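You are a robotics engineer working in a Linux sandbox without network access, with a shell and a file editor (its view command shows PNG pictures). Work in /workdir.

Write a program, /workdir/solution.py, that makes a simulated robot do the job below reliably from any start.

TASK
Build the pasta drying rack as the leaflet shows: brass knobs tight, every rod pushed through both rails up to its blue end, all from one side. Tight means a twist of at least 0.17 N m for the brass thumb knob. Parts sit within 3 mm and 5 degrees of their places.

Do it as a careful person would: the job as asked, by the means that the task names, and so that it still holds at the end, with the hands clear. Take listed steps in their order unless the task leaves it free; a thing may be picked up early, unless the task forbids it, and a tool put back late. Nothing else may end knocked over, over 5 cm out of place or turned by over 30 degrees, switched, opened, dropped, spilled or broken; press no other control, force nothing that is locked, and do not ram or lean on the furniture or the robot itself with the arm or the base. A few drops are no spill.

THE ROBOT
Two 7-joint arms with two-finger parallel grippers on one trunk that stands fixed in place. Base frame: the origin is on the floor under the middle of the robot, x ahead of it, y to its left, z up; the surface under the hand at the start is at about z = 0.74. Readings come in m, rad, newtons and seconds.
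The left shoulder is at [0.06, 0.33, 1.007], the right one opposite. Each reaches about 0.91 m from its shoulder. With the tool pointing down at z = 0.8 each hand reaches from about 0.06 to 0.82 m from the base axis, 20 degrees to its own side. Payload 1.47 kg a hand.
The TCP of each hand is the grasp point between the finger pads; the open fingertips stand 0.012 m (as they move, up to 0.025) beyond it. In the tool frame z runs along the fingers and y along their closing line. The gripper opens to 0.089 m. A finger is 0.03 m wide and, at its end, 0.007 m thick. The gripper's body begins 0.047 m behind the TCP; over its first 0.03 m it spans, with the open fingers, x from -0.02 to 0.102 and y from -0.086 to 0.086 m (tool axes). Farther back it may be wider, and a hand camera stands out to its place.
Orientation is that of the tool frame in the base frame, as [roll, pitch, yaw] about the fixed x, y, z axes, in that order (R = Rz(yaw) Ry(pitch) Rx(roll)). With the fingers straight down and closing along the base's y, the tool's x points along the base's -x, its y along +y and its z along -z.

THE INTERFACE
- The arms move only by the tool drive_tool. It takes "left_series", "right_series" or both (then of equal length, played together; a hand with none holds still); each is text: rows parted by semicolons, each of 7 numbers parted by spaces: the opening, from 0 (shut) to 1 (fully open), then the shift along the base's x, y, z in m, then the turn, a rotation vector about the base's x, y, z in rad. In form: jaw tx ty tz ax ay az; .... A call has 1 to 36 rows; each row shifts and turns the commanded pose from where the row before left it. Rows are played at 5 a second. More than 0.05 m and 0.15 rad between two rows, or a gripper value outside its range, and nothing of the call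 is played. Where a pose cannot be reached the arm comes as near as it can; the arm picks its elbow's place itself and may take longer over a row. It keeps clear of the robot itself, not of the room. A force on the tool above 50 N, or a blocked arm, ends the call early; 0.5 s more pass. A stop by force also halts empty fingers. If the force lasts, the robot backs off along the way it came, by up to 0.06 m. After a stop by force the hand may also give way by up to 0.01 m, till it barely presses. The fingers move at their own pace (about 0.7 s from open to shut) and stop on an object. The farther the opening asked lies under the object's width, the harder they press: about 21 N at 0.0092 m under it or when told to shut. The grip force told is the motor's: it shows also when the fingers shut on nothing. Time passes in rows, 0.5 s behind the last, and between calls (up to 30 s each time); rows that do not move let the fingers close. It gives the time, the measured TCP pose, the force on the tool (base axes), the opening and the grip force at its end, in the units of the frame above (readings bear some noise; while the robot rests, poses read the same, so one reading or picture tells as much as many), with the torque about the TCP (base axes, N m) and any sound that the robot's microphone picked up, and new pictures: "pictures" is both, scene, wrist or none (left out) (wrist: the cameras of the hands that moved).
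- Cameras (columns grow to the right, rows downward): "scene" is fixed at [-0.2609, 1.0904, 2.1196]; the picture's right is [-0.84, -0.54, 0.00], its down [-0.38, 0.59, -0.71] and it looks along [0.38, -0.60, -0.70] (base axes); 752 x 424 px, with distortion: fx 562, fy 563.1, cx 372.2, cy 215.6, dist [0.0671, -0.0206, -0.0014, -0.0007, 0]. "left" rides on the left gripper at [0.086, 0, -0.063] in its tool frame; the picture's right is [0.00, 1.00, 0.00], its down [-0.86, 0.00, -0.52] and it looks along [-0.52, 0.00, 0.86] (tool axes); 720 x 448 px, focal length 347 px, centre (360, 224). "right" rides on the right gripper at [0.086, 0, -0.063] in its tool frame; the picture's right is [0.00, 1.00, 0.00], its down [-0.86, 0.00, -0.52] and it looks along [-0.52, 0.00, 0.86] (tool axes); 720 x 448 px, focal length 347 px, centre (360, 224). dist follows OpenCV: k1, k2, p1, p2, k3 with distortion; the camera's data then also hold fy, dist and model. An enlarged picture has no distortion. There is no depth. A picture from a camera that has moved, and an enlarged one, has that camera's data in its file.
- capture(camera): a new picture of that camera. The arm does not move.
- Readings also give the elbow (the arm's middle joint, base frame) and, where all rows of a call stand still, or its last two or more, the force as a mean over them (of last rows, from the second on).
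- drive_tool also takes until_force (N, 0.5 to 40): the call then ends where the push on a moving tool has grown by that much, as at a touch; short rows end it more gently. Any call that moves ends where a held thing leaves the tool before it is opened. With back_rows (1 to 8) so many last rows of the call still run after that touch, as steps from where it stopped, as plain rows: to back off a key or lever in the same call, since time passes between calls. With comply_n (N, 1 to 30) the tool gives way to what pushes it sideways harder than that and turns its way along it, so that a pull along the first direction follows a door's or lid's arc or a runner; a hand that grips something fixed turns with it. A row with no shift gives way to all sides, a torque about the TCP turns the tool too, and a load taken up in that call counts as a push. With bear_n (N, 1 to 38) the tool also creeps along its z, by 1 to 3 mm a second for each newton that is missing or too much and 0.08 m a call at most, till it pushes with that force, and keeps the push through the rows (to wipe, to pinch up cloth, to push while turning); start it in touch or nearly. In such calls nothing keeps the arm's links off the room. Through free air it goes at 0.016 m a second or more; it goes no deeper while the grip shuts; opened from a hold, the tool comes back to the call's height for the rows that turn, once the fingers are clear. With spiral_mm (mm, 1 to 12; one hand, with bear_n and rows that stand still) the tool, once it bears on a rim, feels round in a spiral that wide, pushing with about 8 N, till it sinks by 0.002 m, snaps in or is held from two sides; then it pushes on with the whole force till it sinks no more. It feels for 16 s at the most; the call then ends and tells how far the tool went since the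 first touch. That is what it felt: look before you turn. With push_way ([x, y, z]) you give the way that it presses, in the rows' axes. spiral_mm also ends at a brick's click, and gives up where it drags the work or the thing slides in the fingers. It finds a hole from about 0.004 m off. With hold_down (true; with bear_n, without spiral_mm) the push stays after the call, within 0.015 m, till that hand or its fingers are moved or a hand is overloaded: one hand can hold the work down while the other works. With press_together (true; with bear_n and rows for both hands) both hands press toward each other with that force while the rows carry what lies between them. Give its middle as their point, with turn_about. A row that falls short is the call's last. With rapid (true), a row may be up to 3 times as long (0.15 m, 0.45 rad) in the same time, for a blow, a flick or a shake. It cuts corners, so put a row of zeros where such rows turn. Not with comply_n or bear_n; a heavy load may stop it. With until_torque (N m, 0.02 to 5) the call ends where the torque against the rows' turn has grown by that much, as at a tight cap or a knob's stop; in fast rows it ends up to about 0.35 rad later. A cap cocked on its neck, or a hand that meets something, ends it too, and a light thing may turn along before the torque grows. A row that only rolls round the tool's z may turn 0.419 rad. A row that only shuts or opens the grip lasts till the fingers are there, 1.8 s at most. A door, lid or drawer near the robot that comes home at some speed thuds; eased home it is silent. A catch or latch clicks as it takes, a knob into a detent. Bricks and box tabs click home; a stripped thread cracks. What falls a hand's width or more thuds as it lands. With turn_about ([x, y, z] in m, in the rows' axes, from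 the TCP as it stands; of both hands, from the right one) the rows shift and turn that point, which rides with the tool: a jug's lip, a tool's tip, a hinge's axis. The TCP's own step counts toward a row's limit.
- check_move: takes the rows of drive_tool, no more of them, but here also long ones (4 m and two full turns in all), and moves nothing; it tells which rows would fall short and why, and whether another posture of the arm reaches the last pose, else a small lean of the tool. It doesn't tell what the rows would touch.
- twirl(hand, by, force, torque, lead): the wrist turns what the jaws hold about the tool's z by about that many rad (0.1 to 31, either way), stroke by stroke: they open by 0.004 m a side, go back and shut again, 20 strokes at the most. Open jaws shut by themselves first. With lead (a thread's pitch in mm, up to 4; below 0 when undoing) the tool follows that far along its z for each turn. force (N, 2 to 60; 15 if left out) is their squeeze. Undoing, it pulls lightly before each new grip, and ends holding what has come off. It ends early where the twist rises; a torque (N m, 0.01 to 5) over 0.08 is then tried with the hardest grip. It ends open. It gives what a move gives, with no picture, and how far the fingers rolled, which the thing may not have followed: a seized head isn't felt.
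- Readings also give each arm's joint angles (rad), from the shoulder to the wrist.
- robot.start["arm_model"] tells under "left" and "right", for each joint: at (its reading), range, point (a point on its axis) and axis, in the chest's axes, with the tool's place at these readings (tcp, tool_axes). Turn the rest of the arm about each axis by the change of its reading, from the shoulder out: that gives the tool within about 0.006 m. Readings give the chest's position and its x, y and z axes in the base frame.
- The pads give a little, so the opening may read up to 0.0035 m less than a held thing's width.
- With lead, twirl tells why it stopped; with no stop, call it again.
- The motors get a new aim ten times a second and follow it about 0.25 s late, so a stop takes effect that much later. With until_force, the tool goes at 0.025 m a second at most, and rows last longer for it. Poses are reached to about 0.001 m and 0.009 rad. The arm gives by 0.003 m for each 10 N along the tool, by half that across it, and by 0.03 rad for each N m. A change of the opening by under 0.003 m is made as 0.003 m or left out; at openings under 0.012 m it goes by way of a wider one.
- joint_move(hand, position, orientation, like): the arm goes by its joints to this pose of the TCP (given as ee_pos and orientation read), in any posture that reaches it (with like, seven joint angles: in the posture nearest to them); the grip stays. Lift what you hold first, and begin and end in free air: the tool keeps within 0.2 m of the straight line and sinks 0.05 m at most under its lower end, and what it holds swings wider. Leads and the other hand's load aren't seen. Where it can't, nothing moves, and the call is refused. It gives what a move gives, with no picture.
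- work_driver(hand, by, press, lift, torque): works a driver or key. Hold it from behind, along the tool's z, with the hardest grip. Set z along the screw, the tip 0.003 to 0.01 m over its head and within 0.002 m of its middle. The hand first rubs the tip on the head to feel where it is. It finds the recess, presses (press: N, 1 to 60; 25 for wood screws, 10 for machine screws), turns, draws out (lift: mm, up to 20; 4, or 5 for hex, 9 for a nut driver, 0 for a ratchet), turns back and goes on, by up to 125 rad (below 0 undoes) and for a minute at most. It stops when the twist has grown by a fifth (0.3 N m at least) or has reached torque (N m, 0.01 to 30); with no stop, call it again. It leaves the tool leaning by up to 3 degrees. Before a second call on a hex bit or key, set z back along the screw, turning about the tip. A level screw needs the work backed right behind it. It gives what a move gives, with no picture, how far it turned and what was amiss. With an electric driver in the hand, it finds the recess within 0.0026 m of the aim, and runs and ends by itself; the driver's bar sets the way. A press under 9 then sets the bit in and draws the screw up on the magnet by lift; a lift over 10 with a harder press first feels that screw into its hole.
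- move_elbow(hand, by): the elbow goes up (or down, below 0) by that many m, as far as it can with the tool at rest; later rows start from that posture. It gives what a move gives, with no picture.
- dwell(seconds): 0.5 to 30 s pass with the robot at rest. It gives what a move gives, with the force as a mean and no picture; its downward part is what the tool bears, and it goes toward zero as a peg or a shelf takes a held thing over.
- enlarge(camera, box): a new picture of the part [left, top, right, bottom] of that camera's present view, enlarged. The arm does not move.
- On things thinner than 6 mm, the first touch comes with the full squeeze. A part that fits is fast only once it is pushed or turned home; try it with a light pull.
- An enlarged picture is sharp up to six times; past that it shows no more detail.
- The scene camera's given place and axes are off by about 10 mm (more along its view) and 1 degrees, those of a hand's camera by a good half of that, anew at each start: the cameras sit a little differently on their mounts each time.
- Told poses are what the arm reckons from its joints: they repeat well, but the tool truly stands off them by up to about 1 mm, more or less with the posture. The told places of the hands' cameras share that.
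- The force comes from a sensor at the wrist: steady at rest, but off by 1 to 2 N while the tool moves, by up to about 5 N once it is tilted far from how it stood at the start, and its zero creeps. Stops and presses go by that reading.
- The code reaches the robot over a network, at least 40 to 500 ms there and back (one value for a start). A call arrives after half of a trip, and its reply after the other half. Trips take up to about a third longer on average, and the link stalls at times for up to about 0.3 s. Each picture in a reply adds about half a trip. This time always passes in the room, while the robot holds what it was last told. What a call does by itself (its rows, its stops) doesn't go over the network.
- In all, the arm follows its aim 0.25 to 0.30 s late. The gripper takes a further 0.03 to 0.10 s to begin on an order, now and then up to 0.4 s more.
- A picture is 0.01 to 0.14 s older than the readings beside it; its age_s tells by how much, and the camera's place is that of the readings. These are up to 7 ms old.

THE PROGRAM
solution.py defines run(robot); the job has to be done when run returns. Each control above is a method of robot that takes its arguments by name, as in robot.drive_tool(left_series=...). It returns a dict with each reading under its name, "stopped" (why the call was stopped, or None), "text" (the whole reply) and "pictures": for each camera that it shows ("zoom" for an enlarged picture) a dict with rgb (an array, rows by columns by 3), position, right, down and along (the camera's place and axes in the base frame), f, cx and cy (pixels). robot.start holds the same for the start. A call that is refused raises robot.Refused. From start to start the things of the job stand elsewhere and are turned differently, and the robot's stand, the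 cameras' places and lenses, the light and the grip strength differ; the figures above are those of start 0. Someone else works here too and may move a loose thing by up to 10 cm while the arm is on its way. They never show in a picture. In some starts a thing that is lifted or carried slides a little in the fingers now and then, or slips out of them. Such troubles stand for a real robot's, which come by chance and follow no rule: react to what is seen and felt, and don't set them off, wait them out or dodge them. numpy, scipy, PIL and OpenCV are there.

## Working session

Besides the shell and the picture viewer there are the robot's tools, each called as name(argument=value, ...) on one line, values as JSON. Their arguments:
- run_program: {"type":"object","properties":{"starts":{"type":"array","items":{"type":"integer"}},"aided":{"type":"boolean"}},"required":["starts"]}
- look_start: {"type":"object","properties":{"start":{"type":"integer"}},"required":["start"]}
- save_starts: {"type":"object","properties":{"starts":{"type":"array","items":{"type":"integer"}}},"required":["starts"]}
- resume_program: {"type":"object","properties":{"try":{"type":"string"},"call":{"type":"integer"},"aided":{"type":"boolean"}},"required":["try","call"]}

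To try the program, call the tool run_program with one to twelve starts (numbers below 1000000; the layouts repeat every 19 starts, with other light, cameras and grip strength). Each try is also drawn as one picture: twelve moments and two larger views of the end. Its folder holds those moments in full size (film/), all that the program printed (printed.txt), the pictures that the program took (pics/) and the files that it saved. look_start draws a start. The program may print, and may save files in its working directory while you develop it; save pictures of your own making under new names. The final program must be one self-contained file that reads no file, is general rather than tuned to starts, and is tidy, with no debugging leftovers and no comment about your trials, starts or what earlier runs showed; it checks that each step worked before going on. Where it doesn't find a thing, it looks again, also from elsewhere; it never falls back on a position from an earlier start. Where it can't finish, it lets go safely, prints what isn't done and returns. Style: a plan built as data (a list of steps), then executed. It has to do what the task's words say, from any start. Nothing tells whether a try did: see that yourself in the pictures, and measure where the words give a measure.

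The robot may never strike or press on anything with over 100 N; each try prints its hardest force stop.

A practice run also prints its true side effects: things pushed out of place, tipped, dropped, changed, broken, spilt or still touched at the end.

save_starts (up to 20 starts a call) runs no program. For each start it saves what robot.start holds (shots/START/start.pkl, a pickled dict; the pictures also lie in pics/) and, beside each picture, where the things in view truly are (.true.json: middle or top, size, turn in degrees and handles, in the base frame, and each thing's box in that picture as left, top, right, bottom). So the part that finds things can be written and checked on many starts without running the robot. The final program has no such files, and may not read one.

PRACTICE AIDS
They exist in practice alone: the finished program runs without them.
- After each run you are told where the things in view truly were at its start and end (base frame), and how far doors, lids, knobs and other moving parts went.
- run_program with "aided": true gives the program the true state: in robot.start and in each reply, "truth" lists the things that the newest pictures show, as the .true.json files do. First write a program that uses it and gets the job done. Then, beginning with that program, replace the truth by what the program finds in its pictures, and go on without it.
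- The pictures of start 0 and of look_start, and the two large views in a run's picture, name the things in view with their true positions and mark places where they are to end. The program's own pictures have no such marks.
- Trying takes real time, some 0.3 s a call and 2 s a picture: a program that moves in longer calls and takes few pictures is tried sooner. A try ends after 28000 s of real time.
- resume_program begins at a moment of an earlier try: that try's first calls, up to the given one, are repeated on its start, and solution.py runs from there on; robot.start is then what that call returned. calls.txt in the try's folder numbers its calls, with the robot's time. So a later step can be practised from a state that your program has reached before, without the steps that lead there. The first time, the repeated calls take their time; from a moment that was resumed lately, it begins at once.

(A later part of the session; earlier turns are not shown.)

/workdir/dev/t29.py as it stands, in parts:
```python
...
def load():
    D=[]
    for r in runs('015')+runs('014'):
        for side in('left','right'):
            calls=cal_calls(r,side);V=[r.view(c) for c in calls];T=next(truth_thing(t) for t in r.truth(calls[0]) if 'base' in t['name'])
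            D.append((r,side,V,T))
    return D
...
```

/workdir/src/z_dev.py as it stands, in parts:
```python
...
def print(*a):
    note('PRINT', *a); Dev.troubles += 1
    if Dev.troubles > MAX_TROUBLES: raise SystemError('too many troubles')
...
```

```bash
cd /workdir; ls runs | sed 's/_start.*//' | sort | uniq -c; ls runs/020_start78; python3 - <<'E'
import pickle
L=pickle.load(open('runs/020_start78/log.pkl','rb'))
print(len(L))
for e in L[::-1]:
    t=e['reply'].get('truth')
    if t:
        for x in t: print({k:v for k,v in x.items() if k!='box'})
        break
E
sed -n 1,400p runs/020_start78/out.txt | tail -120 | cut -c1-220
```

```text
      1 002
      1 003
      1 004
      3 005
      1 006
      1 007
      1 008
      3 009
      1 010
      1 011
      1 012
     12 013
      3 014
     12 015
      1 016
     12 017
     12 018
     12 020
     12 021
calls.txt
film
film.png
fits.pkl
log.pkl
out.txt
pics
printed.txt
solution.py
475
{'name': 'pasta rack base', 'centre': [0.532, -0.046, 0.754], 'size': [0.22, 0.3, 0.028], 'yaw': -83.0, 'tilt': 0, 'foot_top_z': [0.74, 0.768]}
{'name': 'rack leg', 'centre': [0.669, -0.115, 0.84], 'size': [0.018, 0.018, 0.18], 'yaw': -86.0, 'tilt': 0, 'foot_top_z': [0.75, 0.93]}
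{'name': 'rack leg', 'centre': [0.65, 0.054, 0.84], 'size': [0.018, 0.018, 0.18], 'yaw': -86.0, 'tilt': 0, 'foot_top_z': [0.75, 0.93]}
{'name': 'rack leg', 'centre': [0.415, -0.145, 0.84], 'size': [0.018, 0.018, 0.18], 'yaw': -176.0, 'tilt': 0, 'foot_top_z': [0.75, 0.93]}
{'name': 'rack leg', 'centre': [0.395, 0.024, 0.84], 'size': [0.018, 0.018, 0.18], 'yaw': -176.0, 'tilt': 0, 'foot_top_z': [0.75, 0.93]}
{'name': 'rack rail', 'centre': [0.523, 0.038, 0.906], 'size': [0.018, 0.286, 0.026], 'yaw': -83.0, 'tilt': 0, 'foot_top_z': [0.893, 0.919]}
{'name': 'rack rail', 'centre': [0.542, -0.13, 0.906], 'size': [0.018, 0.286, 0.026], 'yaw': -83.0, 'tilt': 0, 'foot_top_z': [0.893, 0.919]}
{'name': 'drying rod', 'centre': [0.627, -0.031, 0.905], 'size': [0.016, 0.016, 0.229], 'yaw': -174.0, 'tilt': 90, 'foot_top_z': [0.894, 0.916]}
{'name': 'drying rod', 'centre': [0.595, -0.034, 0.905], 'size': [0.016, 0.016, 0.229], 'yaw': -174.0, 'tilt': 90, 'foot_top_z': [0.896, 0.915]}
{'name': 'drying rod', 'centre': [0.564, -0.038, 0.905], 'size': [0.016, 0.016, 0.229], 'yaw': 6.0, 'tilt': 90, 'foot_top_z': [0.894, 0.916]}
{'name': 'drying rod', 'centre': [0.532, -0.042, 0.905], 'size': [0.016, 0.016, 0.229], 'yaw': -174.0, 'tilt': 90, 'foot_top_z': [0.896, 0.915]}
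{'name': 'drying rod', 'centre': [0.5, -0.045, 0.905], 'size': [0.016, 0.016, 0.229], 'yaw': 6.0, 'tilt': 90, 'foot_top_z': [0.894, 0.916]}
{'name': 'drying rod', 'centre': [0.468, -0.049, 0.905], 'size': [0.016, 0.016, 0.229], 'yaw': 6.0, 'tilt': 90, 'foot_top_z': [0.896, 0.915]}
{'name': 'drying rod', 'centre': [0.436, -0.053, 0.905], 'size': [0.016, 0.016, 0.229], 'yaw': 6.0, 'tilt': 90, 'foot_top_z': [0.896, 0.915]}
{'name': 'brass thumb knob', 'centre': [0.65, 0.054, 0.926], 'size': [0.024, 0.023, 0.014], 'yaw': -180.0, 'tilt': 0, 'foot_top_z': [0.919, 0.933]}
{'name': 'brass thumb knob', 'centre': [0.415, -0.145, 0.926], 'size': [0.024, 0.023, 0.014], 'yaw': -131.0, 'tilt': 0, 'foot_top_z': [0.919, 0.933]}
   c348 track_rack base 0.86 [ 0.1 -0.1 -0.7  0.1  0.3  0. ] true [-0.4 -1.9  0.7] tilt 0
   c348 sight_seat rail 0.88 [-0.  -0.3  0.3  0.   0.  -0. ] true 
   push rod MISSED [-38.3   0.4   0.1  -0.1   0.2   0.2] touch [ 0.3 -1.6 -0.4]
   c354 sight_load rod 0.94 [ 0.8  0.  -0.3 -0.  -0.3  0.1] true [-0.3  0.1 -0.7] tilt 90
   c354 track_rack base 0.87 [ 0.2  0.1 -0.7  0.1  0.5  0. ] true [-0.6 -2.   0.7] tilt 0
   c354 sight_seat rail 0.88 [-0.  -0.1  0.4  0.  -0.  -0. ] true 
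   push rod MISSED [-42.    0.2   0.1  -0.3  -0.2   0.2] touch [ 0.3 -2.2 -0.9]
   c360 sight_load rod 0.95 [ 0.3 -0.  -0.1 -0.   0.   0.1] true [-0.2 -0.2 -0.9] tilt 90
   c360 track_rack base 0.89 [-0.2  0.2 -0.3  0.3  0.2 -0. ] true [-0.4 -2.3  0.3] tilt 0
   c360 sight_seat rail 0.88 [-0.  -0.4  0.4  0.  -0.  -0. ] true 
   push rod home [-22.    0.4  -0.3   0.1   0.1   0.1] free [ 0.1 -1.6 -0.5]
   c365 track_rack base 0.95 [ 0.1 -1.4  0.3  0.1  0.  -0.6] true [-0.6 -0.9 -0.3] tilt 0
   c365 sight_seat rail 0.75 [ 0.1  0.7  0.3 -0.  -0.1 -0.3] true 
   c365 measure rod 0.86 [ 1.3 -1.1 -0.3  0.  -0.4  0.3] true [-0.1  0.5 -1.8] tilt 90
   short rod 3 20.8
   press rod 20.8 -> -6.3
=== mount rod 2 t 1156.8 call 369
   hold right [ 0.486 -0.333  0.759] grasp 0 lean [ 26. -28.] [ 29. -25.] roll -68 -96 stretch 0.3 0.39
   c371 inspect rod 0.88 [ 2.9 -0.7  0.1 -0.  -0.6  0.2] true [-1.  -1.9  0.3] tilt 90
   c377 sight_load rod 0.90 [-0.5 -0.1  1.2 -0.   0.   0.3] true [-0.7 -1.2 -0.6] tilt 90
   c377 track_rack base 0.91 [ 0.1  0.5 -0.   0.2  0.1  0.4] true [-0.6 -1.4  0. ] tilt 0
   c377 sight_seat rail 0.89 [-0.  -0.6  0.6 -0.  -0.   0. ] true 
   push rod home [-21.7   0.5   0.1   0.3  -0.3  -0.1] free [-0.3 -1.9 -1.4]
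   c382 track_rack base 0.95 [ 0.1 -0.8  0.1 -0.  -0.  -0.4] true [-0.7 -0.5 -0.1] tilt 0
   c382 sight_seat rail 0.73 [ 0.1  0.6  0.4  0.  -0.  -0.2] true 
   c382 measure rod 0.87 [-1.9 -1.  -0.3  0.  -0.1  0.4] true [-0.7  1.1 -1.3] tilt 90
   short rod 2 23.6
   press rod 23.6 -> -5.8
=== mount rod 1 t 1203.4 call 386
   hold right [ 0.527 -0.332  0.759] grasp 0 lean [ 25. -14.] [ 29. -25.] roll -73 -97 stretch 0.38 0.35
   c388 inspect rod 0.90 [ 1.8 -0.3  0.1  0.  -0.5  0.1] true [-1.  -1.1  0.2] tilt 90
   c394 sight_load rod 0.87 [-0.7 -0.1  1.6 -0.   1.3 -0.4] true [-0.1 -0.6 -0.5] tilt 89
   c394 track_rack base 0.93 [ 0.3  0.5 -0.1  0.2  0.1  0.2] true [-1.  -1.1  0.1] tilt 0
   c394 sight_seat rail 0.90 [-0.  -0.5  0.6 -0.  -0.   0. ] true 
   push rod home [-22.    0.2   0.2  -0.1   0.3   0. ] free [-1.  -2.3 -0.7]
   c399 track_rack base 0.95 [-0.3 -0.3  0.1  0.  -0.  -0.2] true [-0.7 -0.7 -0.1] tilt 0
   c399 sight_seat rail 0.68 [ 0.  -0.1  0.6  0.  -0.  -0.1] true 
   c399 measure rod 0.86 [-1.7 -0.2 -0.8  0.  -0.2  0.2] true [-0.9 -0.4 -0.1] tilt 90
   short rod 1 23.7
   press rod 23.7 -> -5.8
=== mount rod 0 t 1247.7 call 403
   hold right [ 0.57  -0.332  0.759] grasp 0 lean [ 26. -28.] [ 29. -25.] roll -70 -98 stretch 0.37 0.32
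   c405 inspect rod 0.88 [ 1.6 -0.6  0.1  0.  -0.4  0.2] true [-1.  -1.4  0.1] tilt 90
   c411 sight_load rod 0.89 [-1.  -0.1  1.3  0.  -0.  -0.4] true [-1.1 -0.9 -0.9] tilt 90
   c411 track_rack base 0.91 [ 0.2 -0.4  0.2  0.2 -0.  -0. ] true [-0.9 -0.3 -0.2] tilt 0
   c411 sight_seat rail 0.88 [ 0.   0.5  0.8 -0.   0.   0. ] true 
   push rod home [-23.   -0.1  -0.6   0.   -0.3   0. ] free [ 0.  -1.6 -0.6]
   c416 track_rack base 0.93 [-0.1  0.2  0.3  0.  -0.   0. ] true [-0.8 -0.5 -0.3] tilt 0
   c416 sight_seat rail 0.70 [ 0.1  0.6  0.5  0.2 -0.   0.4] true 
   c416 measure rod 0.87 [-1.4 -0.5 -0.6  0.  -0.3 -0.3] true [-0.1  0.2 -1.6] tilt 90
   short rod 0 24.4
   press rod 24.4 -> -5.5
=== mount rod -1 t 1293.3 call 420
   hold right [ 0.611 -0.332  0.758] grasp 0 lean [25. -0.] [ 29. -25.] roll -78 -99 stretch 0.52 0.29
   c422 inspect rod 0.85 [ 1.6 -0.2  0.1 -0.  -0.6  0.1] true [-1.  -1.1  0.6] tilt 90
   c428 sight_load rod 0.87 [-0.4 -0.1  1.  -0.   0.5 -0.1] true [-0.9 -0.6 -0.9] tilt 90
   c428 track_rack base 0.90 [ 0.2 -0.2  0.4  0.2  0.1  0.1] true [-1.  -0.3 -0.4] tilt 0
   c428 sight_seat rail 0.91 [ 0.  -0.9  0.7 -0.   0.   0. ] true 
   push rod home [-21.6   0.3   0.3  -0.2   0.3  -0.1] free [-0.8 -2.9 -2.1]
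   c433 track_rack base 0.93 [-0.4  0.2  0.3  0.   0.  -0. ] true [-0.6 -0.5 -0.3] tilt 0
   c433 sight_seat rail 0.69 [ 0.  -0.7  0.9  0.  -0.  -0.1] true 
   c433 measure rod 0.88 [-2.4  0.2 -0.8 -0.  -0.2  0.3] true [-0.4  0.4 -0.5] tilt 90
   short rod -1 24.0
   press rod 24.0 -> -6.3
=== mount rod -2 t 1337.5 call 437
   hold right [ 0.655 -0.332  0.759] grasp 0 lean [ 25. -14.] [ 29. -25.] roll -76 -100 stretch 0.5 0.26
   c439 inspect rod 0.88 [ 0.1  0.2  0.  -0.  -0.1  0. ] true [-0.4  0.1 -0.2] tilt 90
   c445 sight_load rod 0.84 [ 0.1 -0.   0.2 -0.   0.1 -0.2] true [-0.8 -0.4 -0.7] tilt 90
   c445 track_rack base 0.93 [0.4 0.1 0.2 0.3 0.1 0.1] true [-1.  -0.7 -0.2] tilt 0
   c445 sight_seat rail 0.92 [ 0.  -0.7  0.6 -0.   0.   0. ] true 
   push rod home [-21.8   0.5  -0.3   0.1  -0.2  -0.3] free [-0.8 -2.3 -0.6]
   c450 track_rack base 0.95 [-0.2 -0.5  0.3 -0.   0.  -0.1] true [-0.8 -0.2 -0.3] tilt 0
   c450 sight_seat rail 0.72 [ 0.  -0.8  0.9  0.1  0.   0.1] true 
   c450 measure rod 0.84 [-0.3  0.7 -1.2  0.  -0.2 -0. ] true [-0.5 -0.4 -1. ] tilt 90
   short rod -2 22.2
   press rod 22.2 -> -7.0
=== mount rod -3 t 1383.0 call 454
   hold right [ 0.697 -0.332  0.759] grasp 0 lean [25. -0.] [ 29. -25.] roll -80 -101 stretch 0.6 0.23
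   c456 inspect rod 0.86 [ 0.2  0.2  0.  -0.  -0.3 -0. ] true [-0.7  0.1  0.1] tilt 90
   c462 sight_load rod 0.85 [ 0.4 -0.   0.4 -0.   0.2  0.4] true [-0.5 -0.8 -0.7] tilt 90
   c462 track_rack base 0.92 [-0.1  0.5  0.3  0.2 -0.  -0.1] true [-0.7 -0.8 -0.3] tilt 0
   c462 sight_seat rail 0.91 [-0.  -1.1  0.9 -0.  -0.  -0. ] true 
   push rod home [-22.    0.2  -0.1  -0.3   0.3  -0.1] free [-0.4 -2.2 -1.6]
   c467 track_rack base 0.97 [-0.2 -0.5  0.5  0.   0.   0.1] true [-0.5 -0.2 -0.5] tilt 0
   c467 sight_seat rail 0.72 [ 0.  -0.6  1.   0.1  0.   0.1] true 
   c467 measure rod 0.85 [-1.   0.  -0.9  0.  -0.  -0.1] true [-1.1 -0.  -0.1] tilt 90
   short rod -3 23.0
   press rod 23.0 -> -6.6
=== check_rods  t 1430.8 call 471
   c473 track_rack base 0.93 [-0.   0.3  0.3  0.   0.  -0. ] true [-0.5 -0.5 -0.3] tilt 0
   c473 sight_seat rail 0.75 [ 0.2 -0.1  0.5  0.   0.  -0.2] true 
   c473 measure rod 0.71 [-0.9  0.6 -0.3  0.  -0.  -0.1] true [-0.6  0.8 -1.2] tilt 90
   short rod 3 0.9
   c473 track_rack base 0.93 [ 0.  -0.1  0.2  0.   0.   0. ] true [-0.5 -0.4 -0.2] tilt 0
   c473 sight_seat rail 0.69 [ 0.2 -0.1  0.3  0.   0.  -0.2] true 
   c473 measure rod 0.58 LOW [-0.7  0.4 -0.1 -0.  -0.1  0.1] true [-0.8  1.4 -1.3] tilt 90
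   short rod 2 0.7
   c473 track_rack base 0.93 [-0.   0.1  0.3  0.   0.1  0. ] true [-0.5 -0.5 -0.3] tilt 0
   c473 sight_seat rail 0.74 [ 0.3 -0.1 -0.   0.   0.1 -0.1] true 
   c473 measure rod 0.81 [-1.   0.  -0.1  0.   0.   0.3] true [ 0.2  1.1 -0.7] tilt 90
   short rod 1 1.0
   c473 track_rack base 0.94 [ 0.  -0.1  0.3  0.   0.  -0. ] true [-0.5 -0.5 -0.3] tilt 0
   c473 sight_seat rail 0.72 [ 0.4 -0.1 -0.1  0.   0.1 -0. ] true 
   c473 measure rod 0.78 [-1.   0.2 -0.  -0.  -0.1  0.1] true [-0.   0.7 -0.8] tilt 90
   short rod 0 1.0
   c473 track_rack base 0.93 [-0.  -0.   0.5  0.   0.  -0. ] true [-0.5 -0.5 -0.5] tilt 0
   c473 sight_seat rail 0.75 [0.4 0.2 0.1 0.  0.1 0.1] true 
   c473 measure rod 0.79 [-1.3  0.1 -0.1 -0.   0.1 -0.3] true [-0.4  1.5 -0.8] tilt 90
   short rod -1 1.3
   c473 track_rack base 0.94 [ 0.  -0.   0.3  0.  -0.   0. ] true [-0.5 -0.4 -0.3] tilt 0
   c473 sight_seat rail 0.74 [ 0.4  0.2  0.3 -0.   0.1  0.2] true 
   c473 measure rod 0.83 [-1.1  0.  -0.2  0.   0.1 -0.3] true [-0.5  1.1 -0.8] tilt 90
   short rod -2 1.1
   c473 track_rack base 0.94 [-0.   0.   0.3  0.   0.  -0. ] true [-0.5 -0.5 -0.3] tilt 0
   c473 sight_seat rail 0.78 [ 0.3  0.2  1.  -0.   0.1  0.2] true 
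   c473 measure rod 0.80 [-1.  -0.  -0.2 -0.   0.2 -0.3] true [-0.8  0.7 -1.3] tilt 90
   short rod -3 1.0
=== finish  t 1435.7 call 473
PRINT The rack is built.
END t 1442.0 calls 474
```

```bash
cd /workdir; cat > dev/lean.py <<'E'
import pickle,sys,glob,numpy as np
def state(T):
    g=lambda s:[t for t in T if s in t['name']]
    b=g('base')
    if not b: return None
    b=b[0];a=np.radians(b['yaw']+90);R=np.array([[np.cos(a),-np.sin(a)],[np.sin(a),np.cos(a)]])
    loc=lambda ts,z:np.array([(np.array(t['centre'][:2])-b['centre'][:2])@R*1000 for t in ts if abs(t['centre'][2]-z)<0.007]).reshape(-1,2)
    L=loc(g('leg'),.84);L=L[(abs(abs(L)-(128,85))<8).all(1)]
    Ra=loc(g('rail'),.906);K=loc(g('knob'),.928)
    if len(L)<3: return None
    N=np.sign(L)*(128,85);Lc=L-L.mean(0);Nc=N-N.mean(0);d=np.sum(Nc[:,0]*Lc[:,1]-Nc[:,1]*Lc[:,0])/np.sum(Nc**2);Q=np.array([[1,-d],[d,1]]);L,K,Ra=(x@Q for x in(L,K,Ra))
    Ra=Ra[np.argsort(Ra[:,1])]
    return (L-N).mean(0).round(1),(Ra-np.sign(Ra)*(0,85)).round(1).tolist(),(K-np.sign(K)*(128,85)).round(1).tolist(),[t['tilt'] for t in g('leg')],b['centre'][:2]
if __name__=='__main__':
  for d in sys.argv[1:]:
    L=pickle.load(open(d+'/log.pkl','rb'));print(d);last={}
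    for e in L:
        t=e['reply'].get('truth')
        if t and e['reply'].get('pictures') and e['name']!='enlarge':
            s=state(t)
            if s and len(s[1])==2: last[e.get('tag')]=s
    for k,s in last.items(): print('  ',k.ljust(22),*s)
E
python3 dev/lean.py runs/020_start78 runs/020_start80 runs/020_start82 runs/020_start88 runs/020_start90
```

```text
runs/020_start78
   mount rail 1           [0.3 0.2] [[0.3, 0.4], [0.8, 0.5]] [] [0, 0, 0, 0] [0.532, -0.046]
   mount knob (1, -1)     [0.3 0.5] [[0.2, 0.4], [0.9, 0.5]] [[0.0, 0.5]] [0, 0, 0, 0] [0.532, -0.046]
   tighten (1, -1)        [0.3 0.5] [[0.2, 0.4], [0.9, 0.5]] [[0.0, 0.5]] [0, 0, 0, 0] [0.532, -0.046]
   mount knob (1, 1)      [0.  0.2] [[0.4, 0.4], [0.6, -0.5]] [[0.5, -0.1]] [0, 0, 0, 0] [0.532, -0.046]
   tighten (1, 1)         [0.  0.2] [[0.4, 0.4], [0.6, -0.5]] [[0.5, -0.1], [0.2, 0.8]] [0, 0, 0, 0] [0.532, -0.046]
   mount knob (-1, -1)    [0.  0.2] [[0.4, 0.4], [-0.4, -0.4]] [[0.5, -0.1], [-0.5, 0.1]] [0, 0, 0, 0] [0.532, -0.046]
   mount knob (-1, 1)     [0.3 0.2] [[0.3, 0.4], [-0.3, -0.4]] [[0.6, -0.2], [0.4, 0.1]] [0, 0, 0, 0] [0.532, -0.046]
   tighten (-1, 1)        [0.3 0.2] [[0.3, 0.4], [-0.3, -0.4]] [[0.6, -0.2], [0.2, 0.7]] [0, 0, 0, 0] [0.532, -0.046]
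   mount rod 3            [0.3 0.5] [[0.2, 0.4], [0.8, -0.5]] [[0.8, 0.6], [0.0, 0.5]] [0, 0, 0, 0] [0.532, -0.046]
   mount rod 2            [0.3 0.5] [[0.3, 1.4], [0.8, -0.5]] [[0.8, 0.6], [0.0, 0.5]] [0, 0, 0, 0] [0.532, -0.046]
   mount rod 1            [0.3 0.7] [[0.4, 1.4], [0.7, -0.5]] [[0.7, 0.8], [0.2, 0.7]] [0, 0, 0, 0] [0.532, -0.046]
   mount rod 0            [0.3 0.5] [[0.3, 1.4], [0.8, -0.5]] [[0.8, 0.6], [0.3, 0.3]] [0, 0, 0, 0] [0.532, -0.046]
   mount rod -1           [0.3 0.7] [[0.4, 1.4], [0.7, -0.5]] [[0.7, 0.8], [0.5, 1.1]] [0, 0, 0, 0] [0.532, -0.046]
   mount rod -2           [0.3 0.7] [[0.4, 1.4], [0.7, -0.5]] [[0.7, 0.8], [0.5, 1.1]] [0, 0, 0, 0] [0.532, -0.046]
   mount rod -3           [0.3 0.7] [[0.5, 2.4], [0.7, -0.5]] [[0.7, 0.8], [0.6, 2.1]] [0, 0, 0, 0] [0.532, -0.046]
   check_rods             [0.3 0.5] [[0.2, 0.4], [0.8, -0.5]] [[0.8, 0.6], [0.3, 0.3]] [0, 0, 0, 0] [0.532, -0.046]
runs/020_start80
   mount rail 1           [-0.3  0.2] [[-0.8, -0.3], [0.7, 1.3]] [] [0, 0, 0, 0] [0.556, 0.021]
   mount knob (1, -1)     [-0.   0.2] [[0.1, -0.2], [0.8, 1.3]] [] [0, 0, 0, 0] [0.556, 0.021]
   tighten (1, -1)        [-0.   0.2] [[0.1, -0.2], [0.8, 1.3]] [] [0, 0, 0, 0] [0.556, 0.021]
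   mount knob (1, 1)      [-0.3  0.2] [[-0.8, -0.3], [0.8, 0.3]] [[0.1, 0.5]] [0, 0, 0, 0] [0.556, 0.021]
   tighten (1, 1)         [-0.3  0.2] [[-0.8, -0.3], [0.8, 0.3]] [[0.1, 0.5]] [0, 0, 0, 0] [0.556, 0.021]
   mount knob (-1, -1)    [-0.2 -0. ] [[-0.9, -0.3], [0.0, -0.8]] [[0.7, -0.3], [0.2, 0.3]] [0, 0, 0, 0] [0.556, 0.021]
   tighten (-1, -1)       [-0.2 -0. ] [[-0.9, -0.3], [0.0, -0.8]] [[0.7, -0.3], [0.2, 0.3]] [0, 0, 0, 0] [0.556, 0.021]
   mount knob (-1, 1)     [-0.   0.2] [[-0.7, -0.3], [-0.2, -0.8]] [[-0.1, 0.3], [0.0, 0.7]] [0, 0, 0, 0] [0.556, 0.021]
   tighten (-1, 1)        [-0.   0.2] [[-0.7, -0.3], [-0.2, -0.8]] [[-0.1, 0.3], [0.0, 0.7]] [0, 0, 0, 0] [0.556, 0.021]
   mount rod 3            [-0.3  0.2] [[-0.8, -0.3], [-0.1, -0.8]] [[-0.2, 0.5], [0.1, 0.5]] [0, 0, 0, 0] [0.556, 0.021]
   mount rod 2            [-0.3  0.2] [[-0.8, -0.3], [-0.1, -0.8]] [[-0.2, 0.5], [0.1, 0.5]] [0, 0, 0, 0] [0.556, 0.021]
   mount rod 1            [-0.3  0.2] [[-0.8, -0.3], [-0.1, -0.8]] [[-0.2, 0.5], [0.1, 0.5]] [0, 0, 0, 0] [0.556, 0.021]
   mount rod 0            [-0.3  0.2] [[-0.8, -0.3], [-0.1, -0.8]] [[-0.2, 0.5], [0.1, 0.5]] [0, 0, 0, 0] [0.556, 0.021]
   mount rod -1           [-0.3  0.2] [[-0.8, -0.3], [-0.1, -0.8]] [[-0.2, 0.5], [0.1, 0.5]] [0, 0, 0, 0] [0.556, 0.021]
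   mount rod -2           [-0.3  0.2] [[-0.8, -0.3], [-0.1, -0.8]] [[-0.2, 0.5], [0.1, 0.5]] [0, 0, 0, 0] [0.556, 0.021]
   mount rod -3           [-0.3  0.2] [[-0.8, -0.3], [-0.1, -0.8]] [[-0.2, 0.5], [0.1, 0.5]] [0, 0, 0, 0] [0.556, 0.021]
   check_rods             [-0.3  0.2] [[-0.8, -0.3], [-0.1, -0.8]] [[-0.2, 0.5], [0.1, 0.5]] [0, 0, 0, 0] [0.556, 0.021]
runs/020_start82
   mount rail 1           [0.3 0.5] [[0.5, 0.3], [0.4, -0.4]] [] [0, 0, 0, 0] [0.496, 0.035]
   mount knob (1, -1)     [0.3 0.5] [[0.5, 0.3], [0.4, -0.4]] [] [0, 0, 0, 0] [0.496, 0.035]
   tighten (1, -1)        [0.3 0.5] [[0.5, 0.3], [0.4, -0.4]] [] [0, 0, 0, 0] [0.496, 0.035]
   mount knob (1, 1)      [0.5 0.2] [[0.4, -0.7], [0.4, -0.4]] [] [0, 0, 0, 0] [0.496, 0.035]
   tighten (1, 1)         [0.5 0.2] [[0.4, -0.7], [0.4, -0.4]] [] [0, 0, 0, 0] [0.496, 0.035]
   mount knob (-1, -1)    [0.5 0.2] [[0.4, -0.7], [0.4, -0.4]] [[1.6, -0.1]] [0, 0, 0, 0] [0.496, 0.035]
   tighten (-1, -1)       [0.5 0.2] [[0.4, -0.7], [0.4, -0.4]] [[1.6, -0.1]] [0, 0, 0, 0] [0.496, 0.035]
   mount knob (-1, 1)     [0.3 0.2] [[0.6, 0.3], [0.4, -0.4]] [[0.6, -0.0], [0.5, 0.3]] [0, 0, 0, 0] [0.496, 0.035]
   tighten (-1, 1)        [0.3 0.2] [[0.6, 0.3], [0.4, -0.4]] [[0.6, -0.0], [0.5, 0.3]] [0, 0, 0, 0] [0.496, 0.035]
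   mount rod 3            [0.3 0.7] [[0.6, 0.3], [0.4, -0.4]] [[0.7, 1.0], [0.5, 0.3]] [0, 0, 0, 0] [0.496, 0.035]
   mount rod 2            [0.3 0.7] [[0.6, 0.3], [0.4, -0.4]] [[0.7, 1.0], [0.5, 0.3]] [0, 0, 0, 0] [0.496, 0.035]
   mount rod 1            [0.3 0.5] [[0.5, 0.3], [0.5, -0.4]] [[0.5, 0.1], [0.6, 0.4]] [0, 0, 0, 0] [0.496, 0.035]
   mount rod 0            [0.3 0.7] [[0.7, 1.3], [0.4, -0.4]] [[0.7, 1.0], [0.5, 0.3]] [0, 0, 0, 0] [0.496, 0.035]
   mount rod -1           [0.3 0.7] [[0.7, 1.3], [0.4, -0.4]] [[0.9, 2.0], [0.5, 0.3]] [0, 0, 0, 0] [0.496, 0.035]
   mount rod -2           [0.4 1. ] [[0.6, 1.3], [0.5, -0.4]] [[-0.2, 2.3], [0.6, 0.5]] [1, 0, 1, 0] [0.496, 0.035]
   mount rod -3           [0.3 0.7] [[0.7, 1.3], [0.4, -0.4]] [[0.7, 1.0], [0.5, 0.3]] [0, 0, 0, 0] [0.496, 0.035]
   check_rods             [0.1 1. ] [[0.8, 2.3], [0.4, -0.4]] [[-0.2, 2.1], [0.5, 0.3]] [1, 0, 1, 0] [0.496, 0.035]
runs/020_start88
   mount rail 1           [ 0.1 -0.5] [[0.2, -0.9], [1.2, -0.8]] [] [0, 0, 0, 0] [0.534, 0.013]
   mount knob (1, -1)     [ 0.2 -0.7] [[0.5, -1.9], [0.1, -1.0]] [] [0, 0, 0, 0] [0.534, 0.013]
   tighten (1, -1)        [ 0.2 -0.7] [[0.5, -1.9], [0.1, -1.0]] [] [0, 0, 0, 0] [0.534, 0.013]
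   mount knob (1, 1)      [ 0.2 -0.7] [[0.3, -0.9], [0.2, -1.0]] [[0.0, -0.9]] [0, 0, 0, 0] [0.534, 0.013]
   tighten (1, 1)         [ 0.2 -0.7] [[0.3, -0.9], [0.2, -1.0]] [[0.0, -0.9]] [0, 0, 0, 0] [0.534, 0.013]
   mount knob (-1, -1)    [ 0.1 -0.5] [[0.1, -0.9], [0.3, -1.0]] [[-0.0, -0.1]] [0, 0, 0, 0] [0.534, 0.013]
   tighten (-1, -1)       [ 0.1 -0.5] [[0.1, -0.9], [0.3, -1.0]] [[-0.0, -0.1]] [0, 0, 0, 0] [0.534, 0.013]
   mount knob (-1, 1)     [ 0.1 -0.5] [[0.2, -0.9], [0.3, -1.0]] [[-0.1, -0.0], [0.4, -1.1]] [0, 0, 0, 0] [0.534, 0.013]
   tighten (-1, 1)        [ 0.1 -0.5] [[0.2, -0.9], [0.3, -1.0]] [[-0.1, -0.0], [0.4, -1.1]] [0, 0, 0, 0] [0.534, 0.013]
   mount rod 3            [-0.  0.] [[0.2, -0.9], [-0.7, -1.3]] [[-0.1, -0.0], [0.2, -0.1]] [0, 0, 0, 0] [0.534, 0.013]
   mount rod 2            [-0.  0.] [[0.2, -0.9], [-0.7, -1.3]] [[-0.1, -0.0], [0.2, -0.1]] [0, 0, 0, 0] [0.534, 0.013]
   mount rod 1            [-0.  0.] [[0.2, -0.9], [-0.7, -1.3]] [[-0.1, -0.0], [0.2, -0.1]] [0, 0, 0, 0] [0.534, 0.013]
   mount rod 0            [-0.  0.] [[0.2, -0.9], [-0.7, -1.3]] [[-0.1, -0.0], [0.2, -0.1]] [0, 0, 0, 0] [0.534, 0.013]
   mount rod -1           [-0.  0.] [[0.2, -0.9], [-0.7, -1.3]] [[-0.1, -0.0], [0.2, -0.1]] [0, 0, 0, 0] [0.534, 0.013]
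   mount rod -2           [-0.  0.] [[0.2, -0.9], [-0.7, -1.3]] [[-0.1, -0.0], [0.2, -0.1]] [0, 0, 0, 0] [0.534, 0.013]
   mount rod -3           [-0.  0.] [[0.2, -0.9], [-0.7, -1.3]] [[-0.1, -0.0], [0.2, -0.1]] [0, 0, 0, 0] [0.534, 0.013]
   check_rods             [-0.  0.] [[0.2, -0.9], [-0.7, -1.3]] [[-0.1, -0.0], [0.2, -0.1]] [0, 0, 0, 0] [0.534, 0.013]
runs/020_start90
   mount rail 1           [0.  0.5] [[1.0, 0.9], [1.0, 1.0]] [] [0, 0, 0, 0] [0.538, 0.033]
   mount knob (1, -1)     [0.  0.5] [[0.0, 0.9], [1.0, 1.0]] [[0.1, 0.4]] [0, 0, 0, 0] [0.538, 0.033]
   tighten (1, -1)        [0.  0.5] [[0.0, 0.9], [1.0, 1.0]] [[0.1, 0.4]] [0, 0, 0, 0] [0.538, 0.033]
   mount knob (1, 1)      [0.  0.5] [[0.0, -0.1], [0.0, 1.1]] [[0.1, 0.4]] [0, 0, 0, 0] [0.538, 0.033]
   tighten (1, 1)         [0.  0.5] [[0.0, -0.1], [0.0, 1.1]] [[0.1, 0.4]] [0, 0, 0, 0] [0.538, 0.033]
   mount knob (-1, -1)    [ 0.2 -0.5] [[-0.1, -1.1], [0.0, -0.9]] [[-0.0, -0.7], [0.8, -0.5]] [0, 0, 0, 0] [0.538, 0.034]
   tighten (-1, -1)       [ 0.2 -0.5] [[-0.1, -1.1], [0.0, -0.9]] [[-0.0, -0.7], [0.8, -0.5]] [0, 0, 0, 0] [0.538, 0.034]
   mount knob (-1, 1)     [-0.  -0.5] [[-0.0, -1.1], [-0.0, -0.9]] [[0.1, -0.6], [-0.1, -0.5]] [0, 0, 0, 0] [0.538, 0.034]
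   tighten (-1, 1)        [-0.  -0.5] [[-0.0, -1.1], [-0.0, -0.9]] [[0.1, -0.6], [-0.1, -0.5]] [0, 0, 0, 0] [0.538, 0.034]
   mount rod 3            [-0.  -0.2] [[0.1, -0.1], [0.8, -1.0]] [[0.2, 0.6], [0.1, 0.3]] [0, 0, 0, 0] [0.538, 0.034]
   mount rod 2            [-0.  -0.5] [[0.0, -0.1], [1.0, -1.0]] [[0.1, 0.4], [-0.1, 0.5]] [0, 0, 0, 0] [0.538, 0.034]
   mount rod 1            [-0.  -0.5] [[0.0, -0.1], [1.0, -1.0]] [[0.1, 0.4], [-0.1, 0.5]] [0, 0, 0, 0] [0.538, 0.034]
```

```bash
cd /workdir; cat src/d_eyes.py; ls dev/*.txt /tmp/*.txt 2>/dev/null
```

```text
# ---------------------------------------------------------------- seeing

def fingers(opening):
    """The two fingers at that opening, in the tool frame."""
    tip = np.interp(opening, (0.03, 0.06, 0.089), (FINGERTIP, 0.0205, 0.012))
    return Part("fingers", [Solid((0, s * (opening + thick) / 2, tip - start - 0.04), (0.03, thick, 0.08))
                            for s in (-1, 1) for start, thick in ((0, 0.007), (0.0115, 0.0125), (0.045, 0.03))])


# The outline of the wide open fingers, as a hand's camera sees it.
PADS = Part("pads", [], marks=[
    stripe(np.multiply(start, (1, side, 1)), np.multiply(end, (1, side, 1)), (0.6, 0, -0.8), 6)
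    for side in (-1, 1) for start, end in [((-0.012, 0.0445, 0.0106), (0.012, 0.0445, 0.0106)),
                                           ((-0.0146, 0.0445, -0.016), (-0.0146, 0.0445, 0.008)),
                                           ((0.015, 0.0465, 0.0104), (0.015, 0.0525, 0.0104)),
                                           ((0.015, 0.0519, -0.003), (0.015, 0.0519, 0.011))]])


class View:
    """A picture of a hand's camera, with the tool pose at which it was taken."""

    def __init__(self, picture, arm):
        self.arm, self.focus = arm, picture["f"]
        self.image = cv2.GaussianBlur(picture["rgb"].astype(np.float32), (0, 0), 0.7)
        self.size = np.array(self.image.shape[1::-1])
        self.centre = np.array([picture["cx"], picture["cy"]]) - 0.5
        axes = Rotation.from_matrix(np.array([picture[k] for k in ("right", "down", "along")]).T).as_matrix()
        self.told = frame(axes, picture["position"])
        self.tool = self.told @ inverse(arm.mount)
        self.fingers = Thing(fingers(arm.reading("finger_gap")), self.tool)

    @property
    def camera(self):
        return self.told @ self.arm.correction

    @cached_property
    def tint(self):
        """Hue and saturation of each pixel, balanced by the table's green."""
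        red, green, blue = np.log(self.image + 6).transpose(2, 0, 1)
        chroma = np.dstack([red - green, blue - green])
        if self.arm.table_chroma is None:
            self.arm.table_chroma = np.median(chroma[(chroma < (-0.06, -0.04)).all(axis=-1) & (green > 4)], axis=0)
        x, y = (chroma - self.arm.table_chroma - 0.17).transpose(2, 0, 1)
        return np.degrees(np.arctan2(y, x)), np.hypot(x, y) * (red + blue > 6)

    def mask(self, colour):
        (hue, saturation), (lowest, highest, palest, deepest) = self.tint, colour
        crease = cv2.morphologyEx(np.log(self.image[..., 1] + 6), cv2.MORPH_BLACKHAT, np.ones((11, 11)))
        return np.float32((hue > lowest) & (hue < highest) & (saturation > palest) & (crease < deepest))

    def beside(self, things):
        """A mask of the pixels that show neither the fingers nor these things."""
        mask = np.pad(np.ones(self.size[::-1] - 6, np.float32), 3)
        for thing in (self.fingers, *things):
            for solid in thing.part.solids:
                corners = self.project(place(thing.pose, solid.middle + CUBE * (solid.half + 0.0015)))
                cv2.fillConvexPoly(mask, cv2.convexHull(np.int32(corners.round())), 0)
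        return mask

    def project(self, points):
        local = place(inverse(self.camera), points)
        return local[..., :2] / np.maximum(local[..., 2:], 1e-3) * self.focus + self.centre

    def rays(self, pixels):
        """The sight lines through these pixels, in the camera's frame."""
        return np.concatenate([(pixels - self.centre) / self.focus, np.ones_like(pixels[..., :1])], axis=-1)

    def hides(self, thing, points, margin):
        local = inverse(thing.pose)
        eye, points = place(local, origin(self.camera)), place(local, points)
        return np.any([solid.blocks(eye, points, margin) for solid in thing.part.solids], axis=0)

    def shows(self, points, others):
        pixels = self.project(points)
        shown = ((pixels > 3) & (pixels < self.size - 4)).all(axis=-1)
        for thing in others:
            shown[shown] = ~self.hides(thing, points[shown], 0.0015)
        return shown

    def edges_of(self, thing, others):
        """Points and directions of those edges of the thing that should stand out in this picture."""
        edges = thing.part.edges
        sight = unit(place(inverse(thing.pose), origin(self.camera)) - edges[:, :3])
        facing = np.sort([(sight * edges[:, i:i + 3]).sum(axis=1) for i in (6, 9)], axis=0)
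        edges = edges[(facing[1] > 0) & (facing[0] <= 0) | (facing[0] > 0.2) & (edges[:, 12] > 0)]
        points = place(thing.pose, edges[:, :3])
        shown = self.shows(points, others + [self.fingers] * (thing.part is not PADS))
        shown &= ~self.hides(thing, points, -0.0003) & (points[:, 2] > TABLE_TOP + 0.004)
        return np.hstack([points, edges[:, 3:6] @ thing.pose[:3, :3].T])[shown]


def sample(image, pixels):
    return cv2.remap(image, pixels.astype(np.float32), None, cv2.INTER_LINEAR, borderMode=cv2.BORDER_REPLICATE)


class Outline:
    """The edges that some things should show in a view."""

    def __init__(self, view, things, others):
        edges = np.vstack([view.edges_of(thing, [t for t in (*things, *others) if t is not thing]) for thing in things])
        self.view, self.points, self.pixels = view, edges[:, :3], view.project(edges[:, :3])
        self.along = unit(view.project(self.points + 1e-4 * edges[:, 3:]) - self.pixels)
        self.across = self.along[:, ::-1] * (1, -1)
        self.scale = view.focus / np.linalg.norm(self.points - origin(view.camera), axis=1)

    def contrast(self, pixels, width):
        """The change of colour across the edges, were they at these pixels (one row of pixels for each case)."""
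        apart = np.maximum(width * self.scale, 1)[:, None]
        change = sum(s * sample(self.view.image, pixels + apart * (s * self.across + t * self.along))
                     for s, t in product((-1, 1), (-0.6, 0.6)))
        return np.linalg.norm(change, axis=-1) / 2

    def merits(self, motions, width):
        """How well the edges would lie after each of these motions."""
        points = self.points @ motions[:, :3, :3].transpose(0, 2, 1) + motions[:, None, :3, 3]
        return np.tanh(self.contrast(self.view.project(points), width) / 15).sum(axis=1)

    def seek(self, reach):
        """Finds each edge within reach: the plane through the camera in which it is seen, and how clear it is."""
        span, steps = np.maximum(reach * self.scale, 2), np.linspace(-1, 1, 25)
        contrast = self.contrast(self.pixels + np.outer(steps, span)[..., None] * self.across, reach / 12)
        peaks = (contrast[1:-1] >= contrast[:-2]) & (contrast[1:-1] > contrast[2:])
        best = np.argmax(peaks * np.sqrt(contrast[1:-1]) * np.exp(-0.7 * steps[1:-1, None] ** 2), axis=0)
        before, top, after = np.take_along_axis(contrast, best + np.arange(3)[:, None], axis=0)
        offset = steps[best + 1] + np.clip((after - before) / (2 * top - before - after + 1e-6), -1, 1) / 24
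        found = self.pixels + (span * offset)[:, None] * self.across
        planes = unit(np.cross(self.view.rays(found), self.view.rays(found + self.along)))
        return planes, np.tanh(np.maximum(top - 3, 0) / 12) * peaks.any(axis=0)


def outlines(views, things, others):
    return [outline for outline in (Outline(view, things, others) for view in views) if len(outline.points)]


def refine(sights, others, guess, spread, reaches):
    """Improves the guess until the edges of moved things lie on those seen; gives the share that were found.

    Each sight is a view, some things in it, and their motion as a function of the guess.
    """
    def misses(guess):
        return np.concatenate([(place(to_camera @ motion(guess), points) * plane).sum(axis=1)
                               for motion, to_camera, points, plane in seen])

    for reach in reaches:
        seen, clearness = [], []
        for view, things, motion in sights:
            now = motion(guess)
            for line in outlines([view], [Thing(thing.part, now @ thing.pose) for thing in things], others):
                planes, clear = line.seek(reach)
                seen.append((motion, inverse(view.camera), place(inverse(now), line.points), planes))
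                clearness = np.r_[clearness, clear]
        if len(clearness) < 12:
            return 0.0, guess
        for _ in range(4):
            miss = misses(guess)
            slopes = np.array([misses(guess + 0.01 * step) - miss for step in np.eye(len(guess))]).T / 0.01
            weights = clearness / (1 + (miss / (0.2 * reach)) ** 2) / (0.25 * reach) ** 2
            guess = guess - np.linalg.solve(slopes.T @ (slopes * weights[:, None]) + np.diag(np.power(spread, -2.0)),
                                            slopes.T @ (miss * weights) + guess / np.square(spread))
    return np.mean(clearness * np.exp(-(misses(guess) / 0.0008) ** 2)), guess


SCATTER = np.random.default_rng(0).normal(size=(3000, 6)) * np.linspace(0, 1.6, 3000)[:, None]


def fit(things, views, others, spread, pivot=None):
    """The motion that lays the things' edges best on those in the views, and the share of the edges found.

    It is sought among nudges of the given spread in the pivot's frame, by a scatter that narrows round by round.
    """
    pivot = shift(*origin(things[0].pose)) if pivot is None else pivot
    lines, guesses = outlines(views, things, others), np.zeros(6)
    for size, width in ((1, 0.001), (0.3, 0.0007), (0.1, 0.0004)):
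        width = max(width, size * np.median(spread[:3]) / 5000)
        guesses = np.resize(guesses, SCATTER.shape) + SCATTER * spread * size
        nudges = np.tile(np.eye(4), (len(guesses), 1, 1))
        nudges[:, :3, :3] = Rotation.from_rotvec(guesses[:, 3:], degrees=True).as_matrix()
        nudges[:, :3, 3] = guesses[:, :3] / 1000
        merits = sum(line.merits(pivot @ nudges @ inverse(pivot), width) for line in lines)
        guesses = guesses[np.argsort(0.3 * ((guesses / spread) ** 2).sum(axis=1) - merits)[:60]]
    sights = [(view, things, lambda six: pivot @ nudge(six) @ inverse(pivot)) for view in views]
    results = [refine(sights, others, guess, spread, (0.002, 0.0014, 0.001)) for guess in (np.zeros(6), guesses[0])]
    share, guess = max(results, key=lambda result: result[0])
    return pivot @ nudge(guess) @ inverse(pivot), share


TOOL_ERROR = (0.5, 0.5, 0.5, 0.07, 0.07, 0.07)      # of a told pose, in mm and degrees
FOUND = 0.55        # the share of its edges by which a thing counts as seen


def locate(things, views, others, spread, pivot=None):
    """Moves the things, as one, to where the views show them; tells whether they do show them."""
    motion, share = fit(things, views, others, spread, pivot)
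    for thing in things if share > FOUND else ():
        thing.pose = motion @ thing.pose
    return share > FOUND


def calibrate(arm, base, views):
    """Corrects the pose of the arm's camera, and that of the base, by the base and the open fingers in these views.

    The guess holds a nudge of the camera, one of the base, and one for the error of each view's tool pose.
    """
    def remounted(view, guess):
        return view.camera @ inverse(view.told @ nudge(guess))

    def moved(view, index, guess):
        misplaced = view.tool @ nudge(guess[12 + 6 * index:]) @ inverse(view.tool)
        return remounted(view, guess) @ misplaced @ base.pose @ nudge(guess[6:]) @ inverse(base.pose)

    spread = np.r_[10, 10, 10, 1, 1, 1, 20, 20, 0.5, 0.1, 0.1, 20, np.tile(TOOL_ERROR, len(views))]
    sights = [(view, [base], partial(moved, view, index)) for index, view in enumerate(views)]
    pads = [(view, [Thing(PADS, view.tool)], partial(remounted, view)) for view in views]
    guess = np.zeros(len(spread))
    for more, reaches in (([], (0.04, 0.03, 0.02, 0.014, 0.008, 0.004, 0.002)), (pads, (0.003, 0.002, 0.0015, 0.001))):
        share, guess = refine(sights + more, [], guess, spread, reaches)
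        arm.correction = nudge(guess)
    base.pose = base.pose @ nudge(guess[6:])
    return share


CELL = 0.003
GRID = np.stack(np.meshgrid(np.arange(0.2, 1.0, CELL), np.arange(-0.7, 0.8, CELL), 0.0), axis=-1)[:, :, 0]
RESTING = (4, 4, 0.1, 0.3, 0.3, 2)      # how far a thing on a surface may be from where it was taken to be
FALLEN = (6, 5, 6, 4, 6, 4)


def overhead(views, colour, level, others):
    """A map of a level plane: the share of the views that show the colour there, leaving out known things."""
    coloured, seen = 0, 0.2
    for view in views:
        pixels, shown = view.project(GRID + (0, 0, level)), view.beside(others)
        coloured, seen = coloured + sample(shown * view.mask(colour), pixels), seen + sample(shown, pixels)
    return coloured / seen


def bare_table(views, others):
    """A map of how far around each cell the table is bare."""
    return cv2.distanceTransform(np.uint8(overhead(views, GREEN, TABLE_TOP, others) > 0.5), cv2.DIST_L2, 5) * CELL


def stands_out(image, yaw, x, length, width):
    """How far a turned rectangle, x ahead of each cell of a map, exceeds its surroundings."""
    radius = int((abs(x) + np.hypot(length, width) / 2 + 0.012) / CELL)
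    steps = np.arange(-radius, radius + 1) * CELL
    beyond = np.abs(np.dstack(np.meshgrid(steps, steps)) @ turn(z=yaw)[:2, :2] - (x, 0)) - (length / 2, width / 2)
    inside, wider = (np.clip((more - beyond) / CELL + 0.5, 0, 1).prod(axis=-1) for more in (0, 0.008))
    kernel = inside / inside.sum() - 0.7 * (wider - inside) / (wider - inside).sum()
    return cv2.filter2D(image, -1, np.float32(kernel), borderType=cv2.BORDER_CONSTANT)


def spots(patches, views, others, level, count):
    """The places on a surface where these coloured patches stand out best, with their scores."""
    maps = [overhead(views, colour, level + height, others) for colour, height, *_ in patches]
    oblong = any(length > width for *_, length, width in patches)
    best, best_yaw = np.zeros((2, *GRID.shape[:2]))
    for yaw in np.arange(-90, 270 if len(patches) > 1 else 90, 2.5) if oblong else [0]:
        score = np.min([stands_out(image, yaw, *patch[2:]) for image, patch in zip(maps, patches)], axis=0)
        best_yaw[score > best], best = yaw, np.maximum(best, score)
    peaks = np.argwhere((best > 0.25) & (best == cv2.dilate(best, np.ones((9, 9)))))
    peaks = sorted(map(tuple, peaks), key=lambda cell: -best[cell])[:count]
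    return [(best[cell], shift(*GRID[cell][:2], level) @ turn(z=best_yaw[cell])) for cell in peaks]


def overlaps(thing, others):
    spheres = part_spheres(thing)
    spheres = spheres[spheres[:, 3] == thing.part.solids[0].half.min()]
    return clearance(spheres[:, :3], spheres[:, 3], others) < -0.004


def find(part, views, others, count):
    """Up to count things of that kind that rest as they were laid out: spotted by colour, confirmed by their edges."""
    (patches, poses), rated, found = part.rests[0], [], []
    for score, spot in spots(patches, views, others, TABLE_TOP, count + 3) if count else ():
        thing = Thing(part, spot @ poses[0])
        fits = [fit([thing], [view], others, RESTING) for view in best_views(thing, views, others, 2)]
        if fits and not overlaps(thing, others):
            motions, shares = zip(*fits)
            rated.append((score + np.mean(shares), Thing(part, motions[np.argmax(shares)] @ thing.pose)))
    for rating, thing in sorted(rated, key=lambda pair: -pair[0]):
        if rating > 0.85 and not overlaps(thing, found):
            found.append(thing)
    return found[:count]


def best_views(thing, views, others, count):
    return [line.view for line in sorted(outlines(views, [thing], others), key=lambda line: -line.scale.sum())[:count]]


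def level_pivot(thing):
    """An upright frame in the thing's middle, its x along the thing."""
    x, y, _ = thing.pose[:3, 0 if abs(thing.pose[2, 0]) < 0.5 else 2]
    return shift(*thing.middle()) @ turn(z=np.degrees(np.arctan2(y, x)))


def rate(things, views, others, spread):
    """Fits each thing on its own; gives the shares of their edges that are seen and the moved things, best first."""
    rated = []
    for thing in things:
        motion, share = fit([thing], views, others, spread, level_pivot(thing))
        share += 0.1 * (thing.part is KNOB and thing.pose[2, 2] < -0.9)     # its underside has all edges of its top
        rated.append((share, Thing(thing.part, motion @ thing.pose, stray=True)))
    return sorted(rated, key=lambda pair: -pair[0])


def lying_ways(part, spot, poses):
    """The things that may rest so at that spot; a knob on its rim may face anywhere."""
    return [Thing(part, spot @ turn(z=yaw) @ pose)
            for pose in poses for yaw in range(0, 360 if pose is ON_RIM else 1, 15)]


def suspects(part, views, base, others):
    """How a fallen part might lie, on the table or on the base; the likeliest places first."""
    rated = []
    for (patches, poses), level in product(part.rests, (TABLE_TOP, BASE_TOP)):
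        for score, spot in spots(patches, views, others + [base] * (level == TABLE_TOP), level, 3):
            things = lying_ways(part, spot, poses)
            nearest = best_views(things[0], views, [base, *others], 3)
            if nearest and not overlaps(things[0], [base]):
                rated.append((score + rate(things[:2], nearest, [base, *others], FALLEN)[0][0], things))
    return [thing for _, things in sorted(rated, key=lambda pair: -pair[0]) for thing in things]


def identify(things, views, others):
    """The one of these things that the close views show best, flat on its surface or else askew, with its share."""
    flat = rate(things, views, others, RESTING)[:6]
    askew = rate([thing for _, thing in flat], views, others, FALLEN)[:2]
    askew = rate([thing for _, thing in askew], views, others, FALLEN)
    return askew[0] if askew[0][0] > flat[0][0] + 0.06 else flat[0]
/tmp/a.txt
/tmp/b.txt
/tmp/e21.txt
/tmp/o1.txt
/tmp/o2.txt
```

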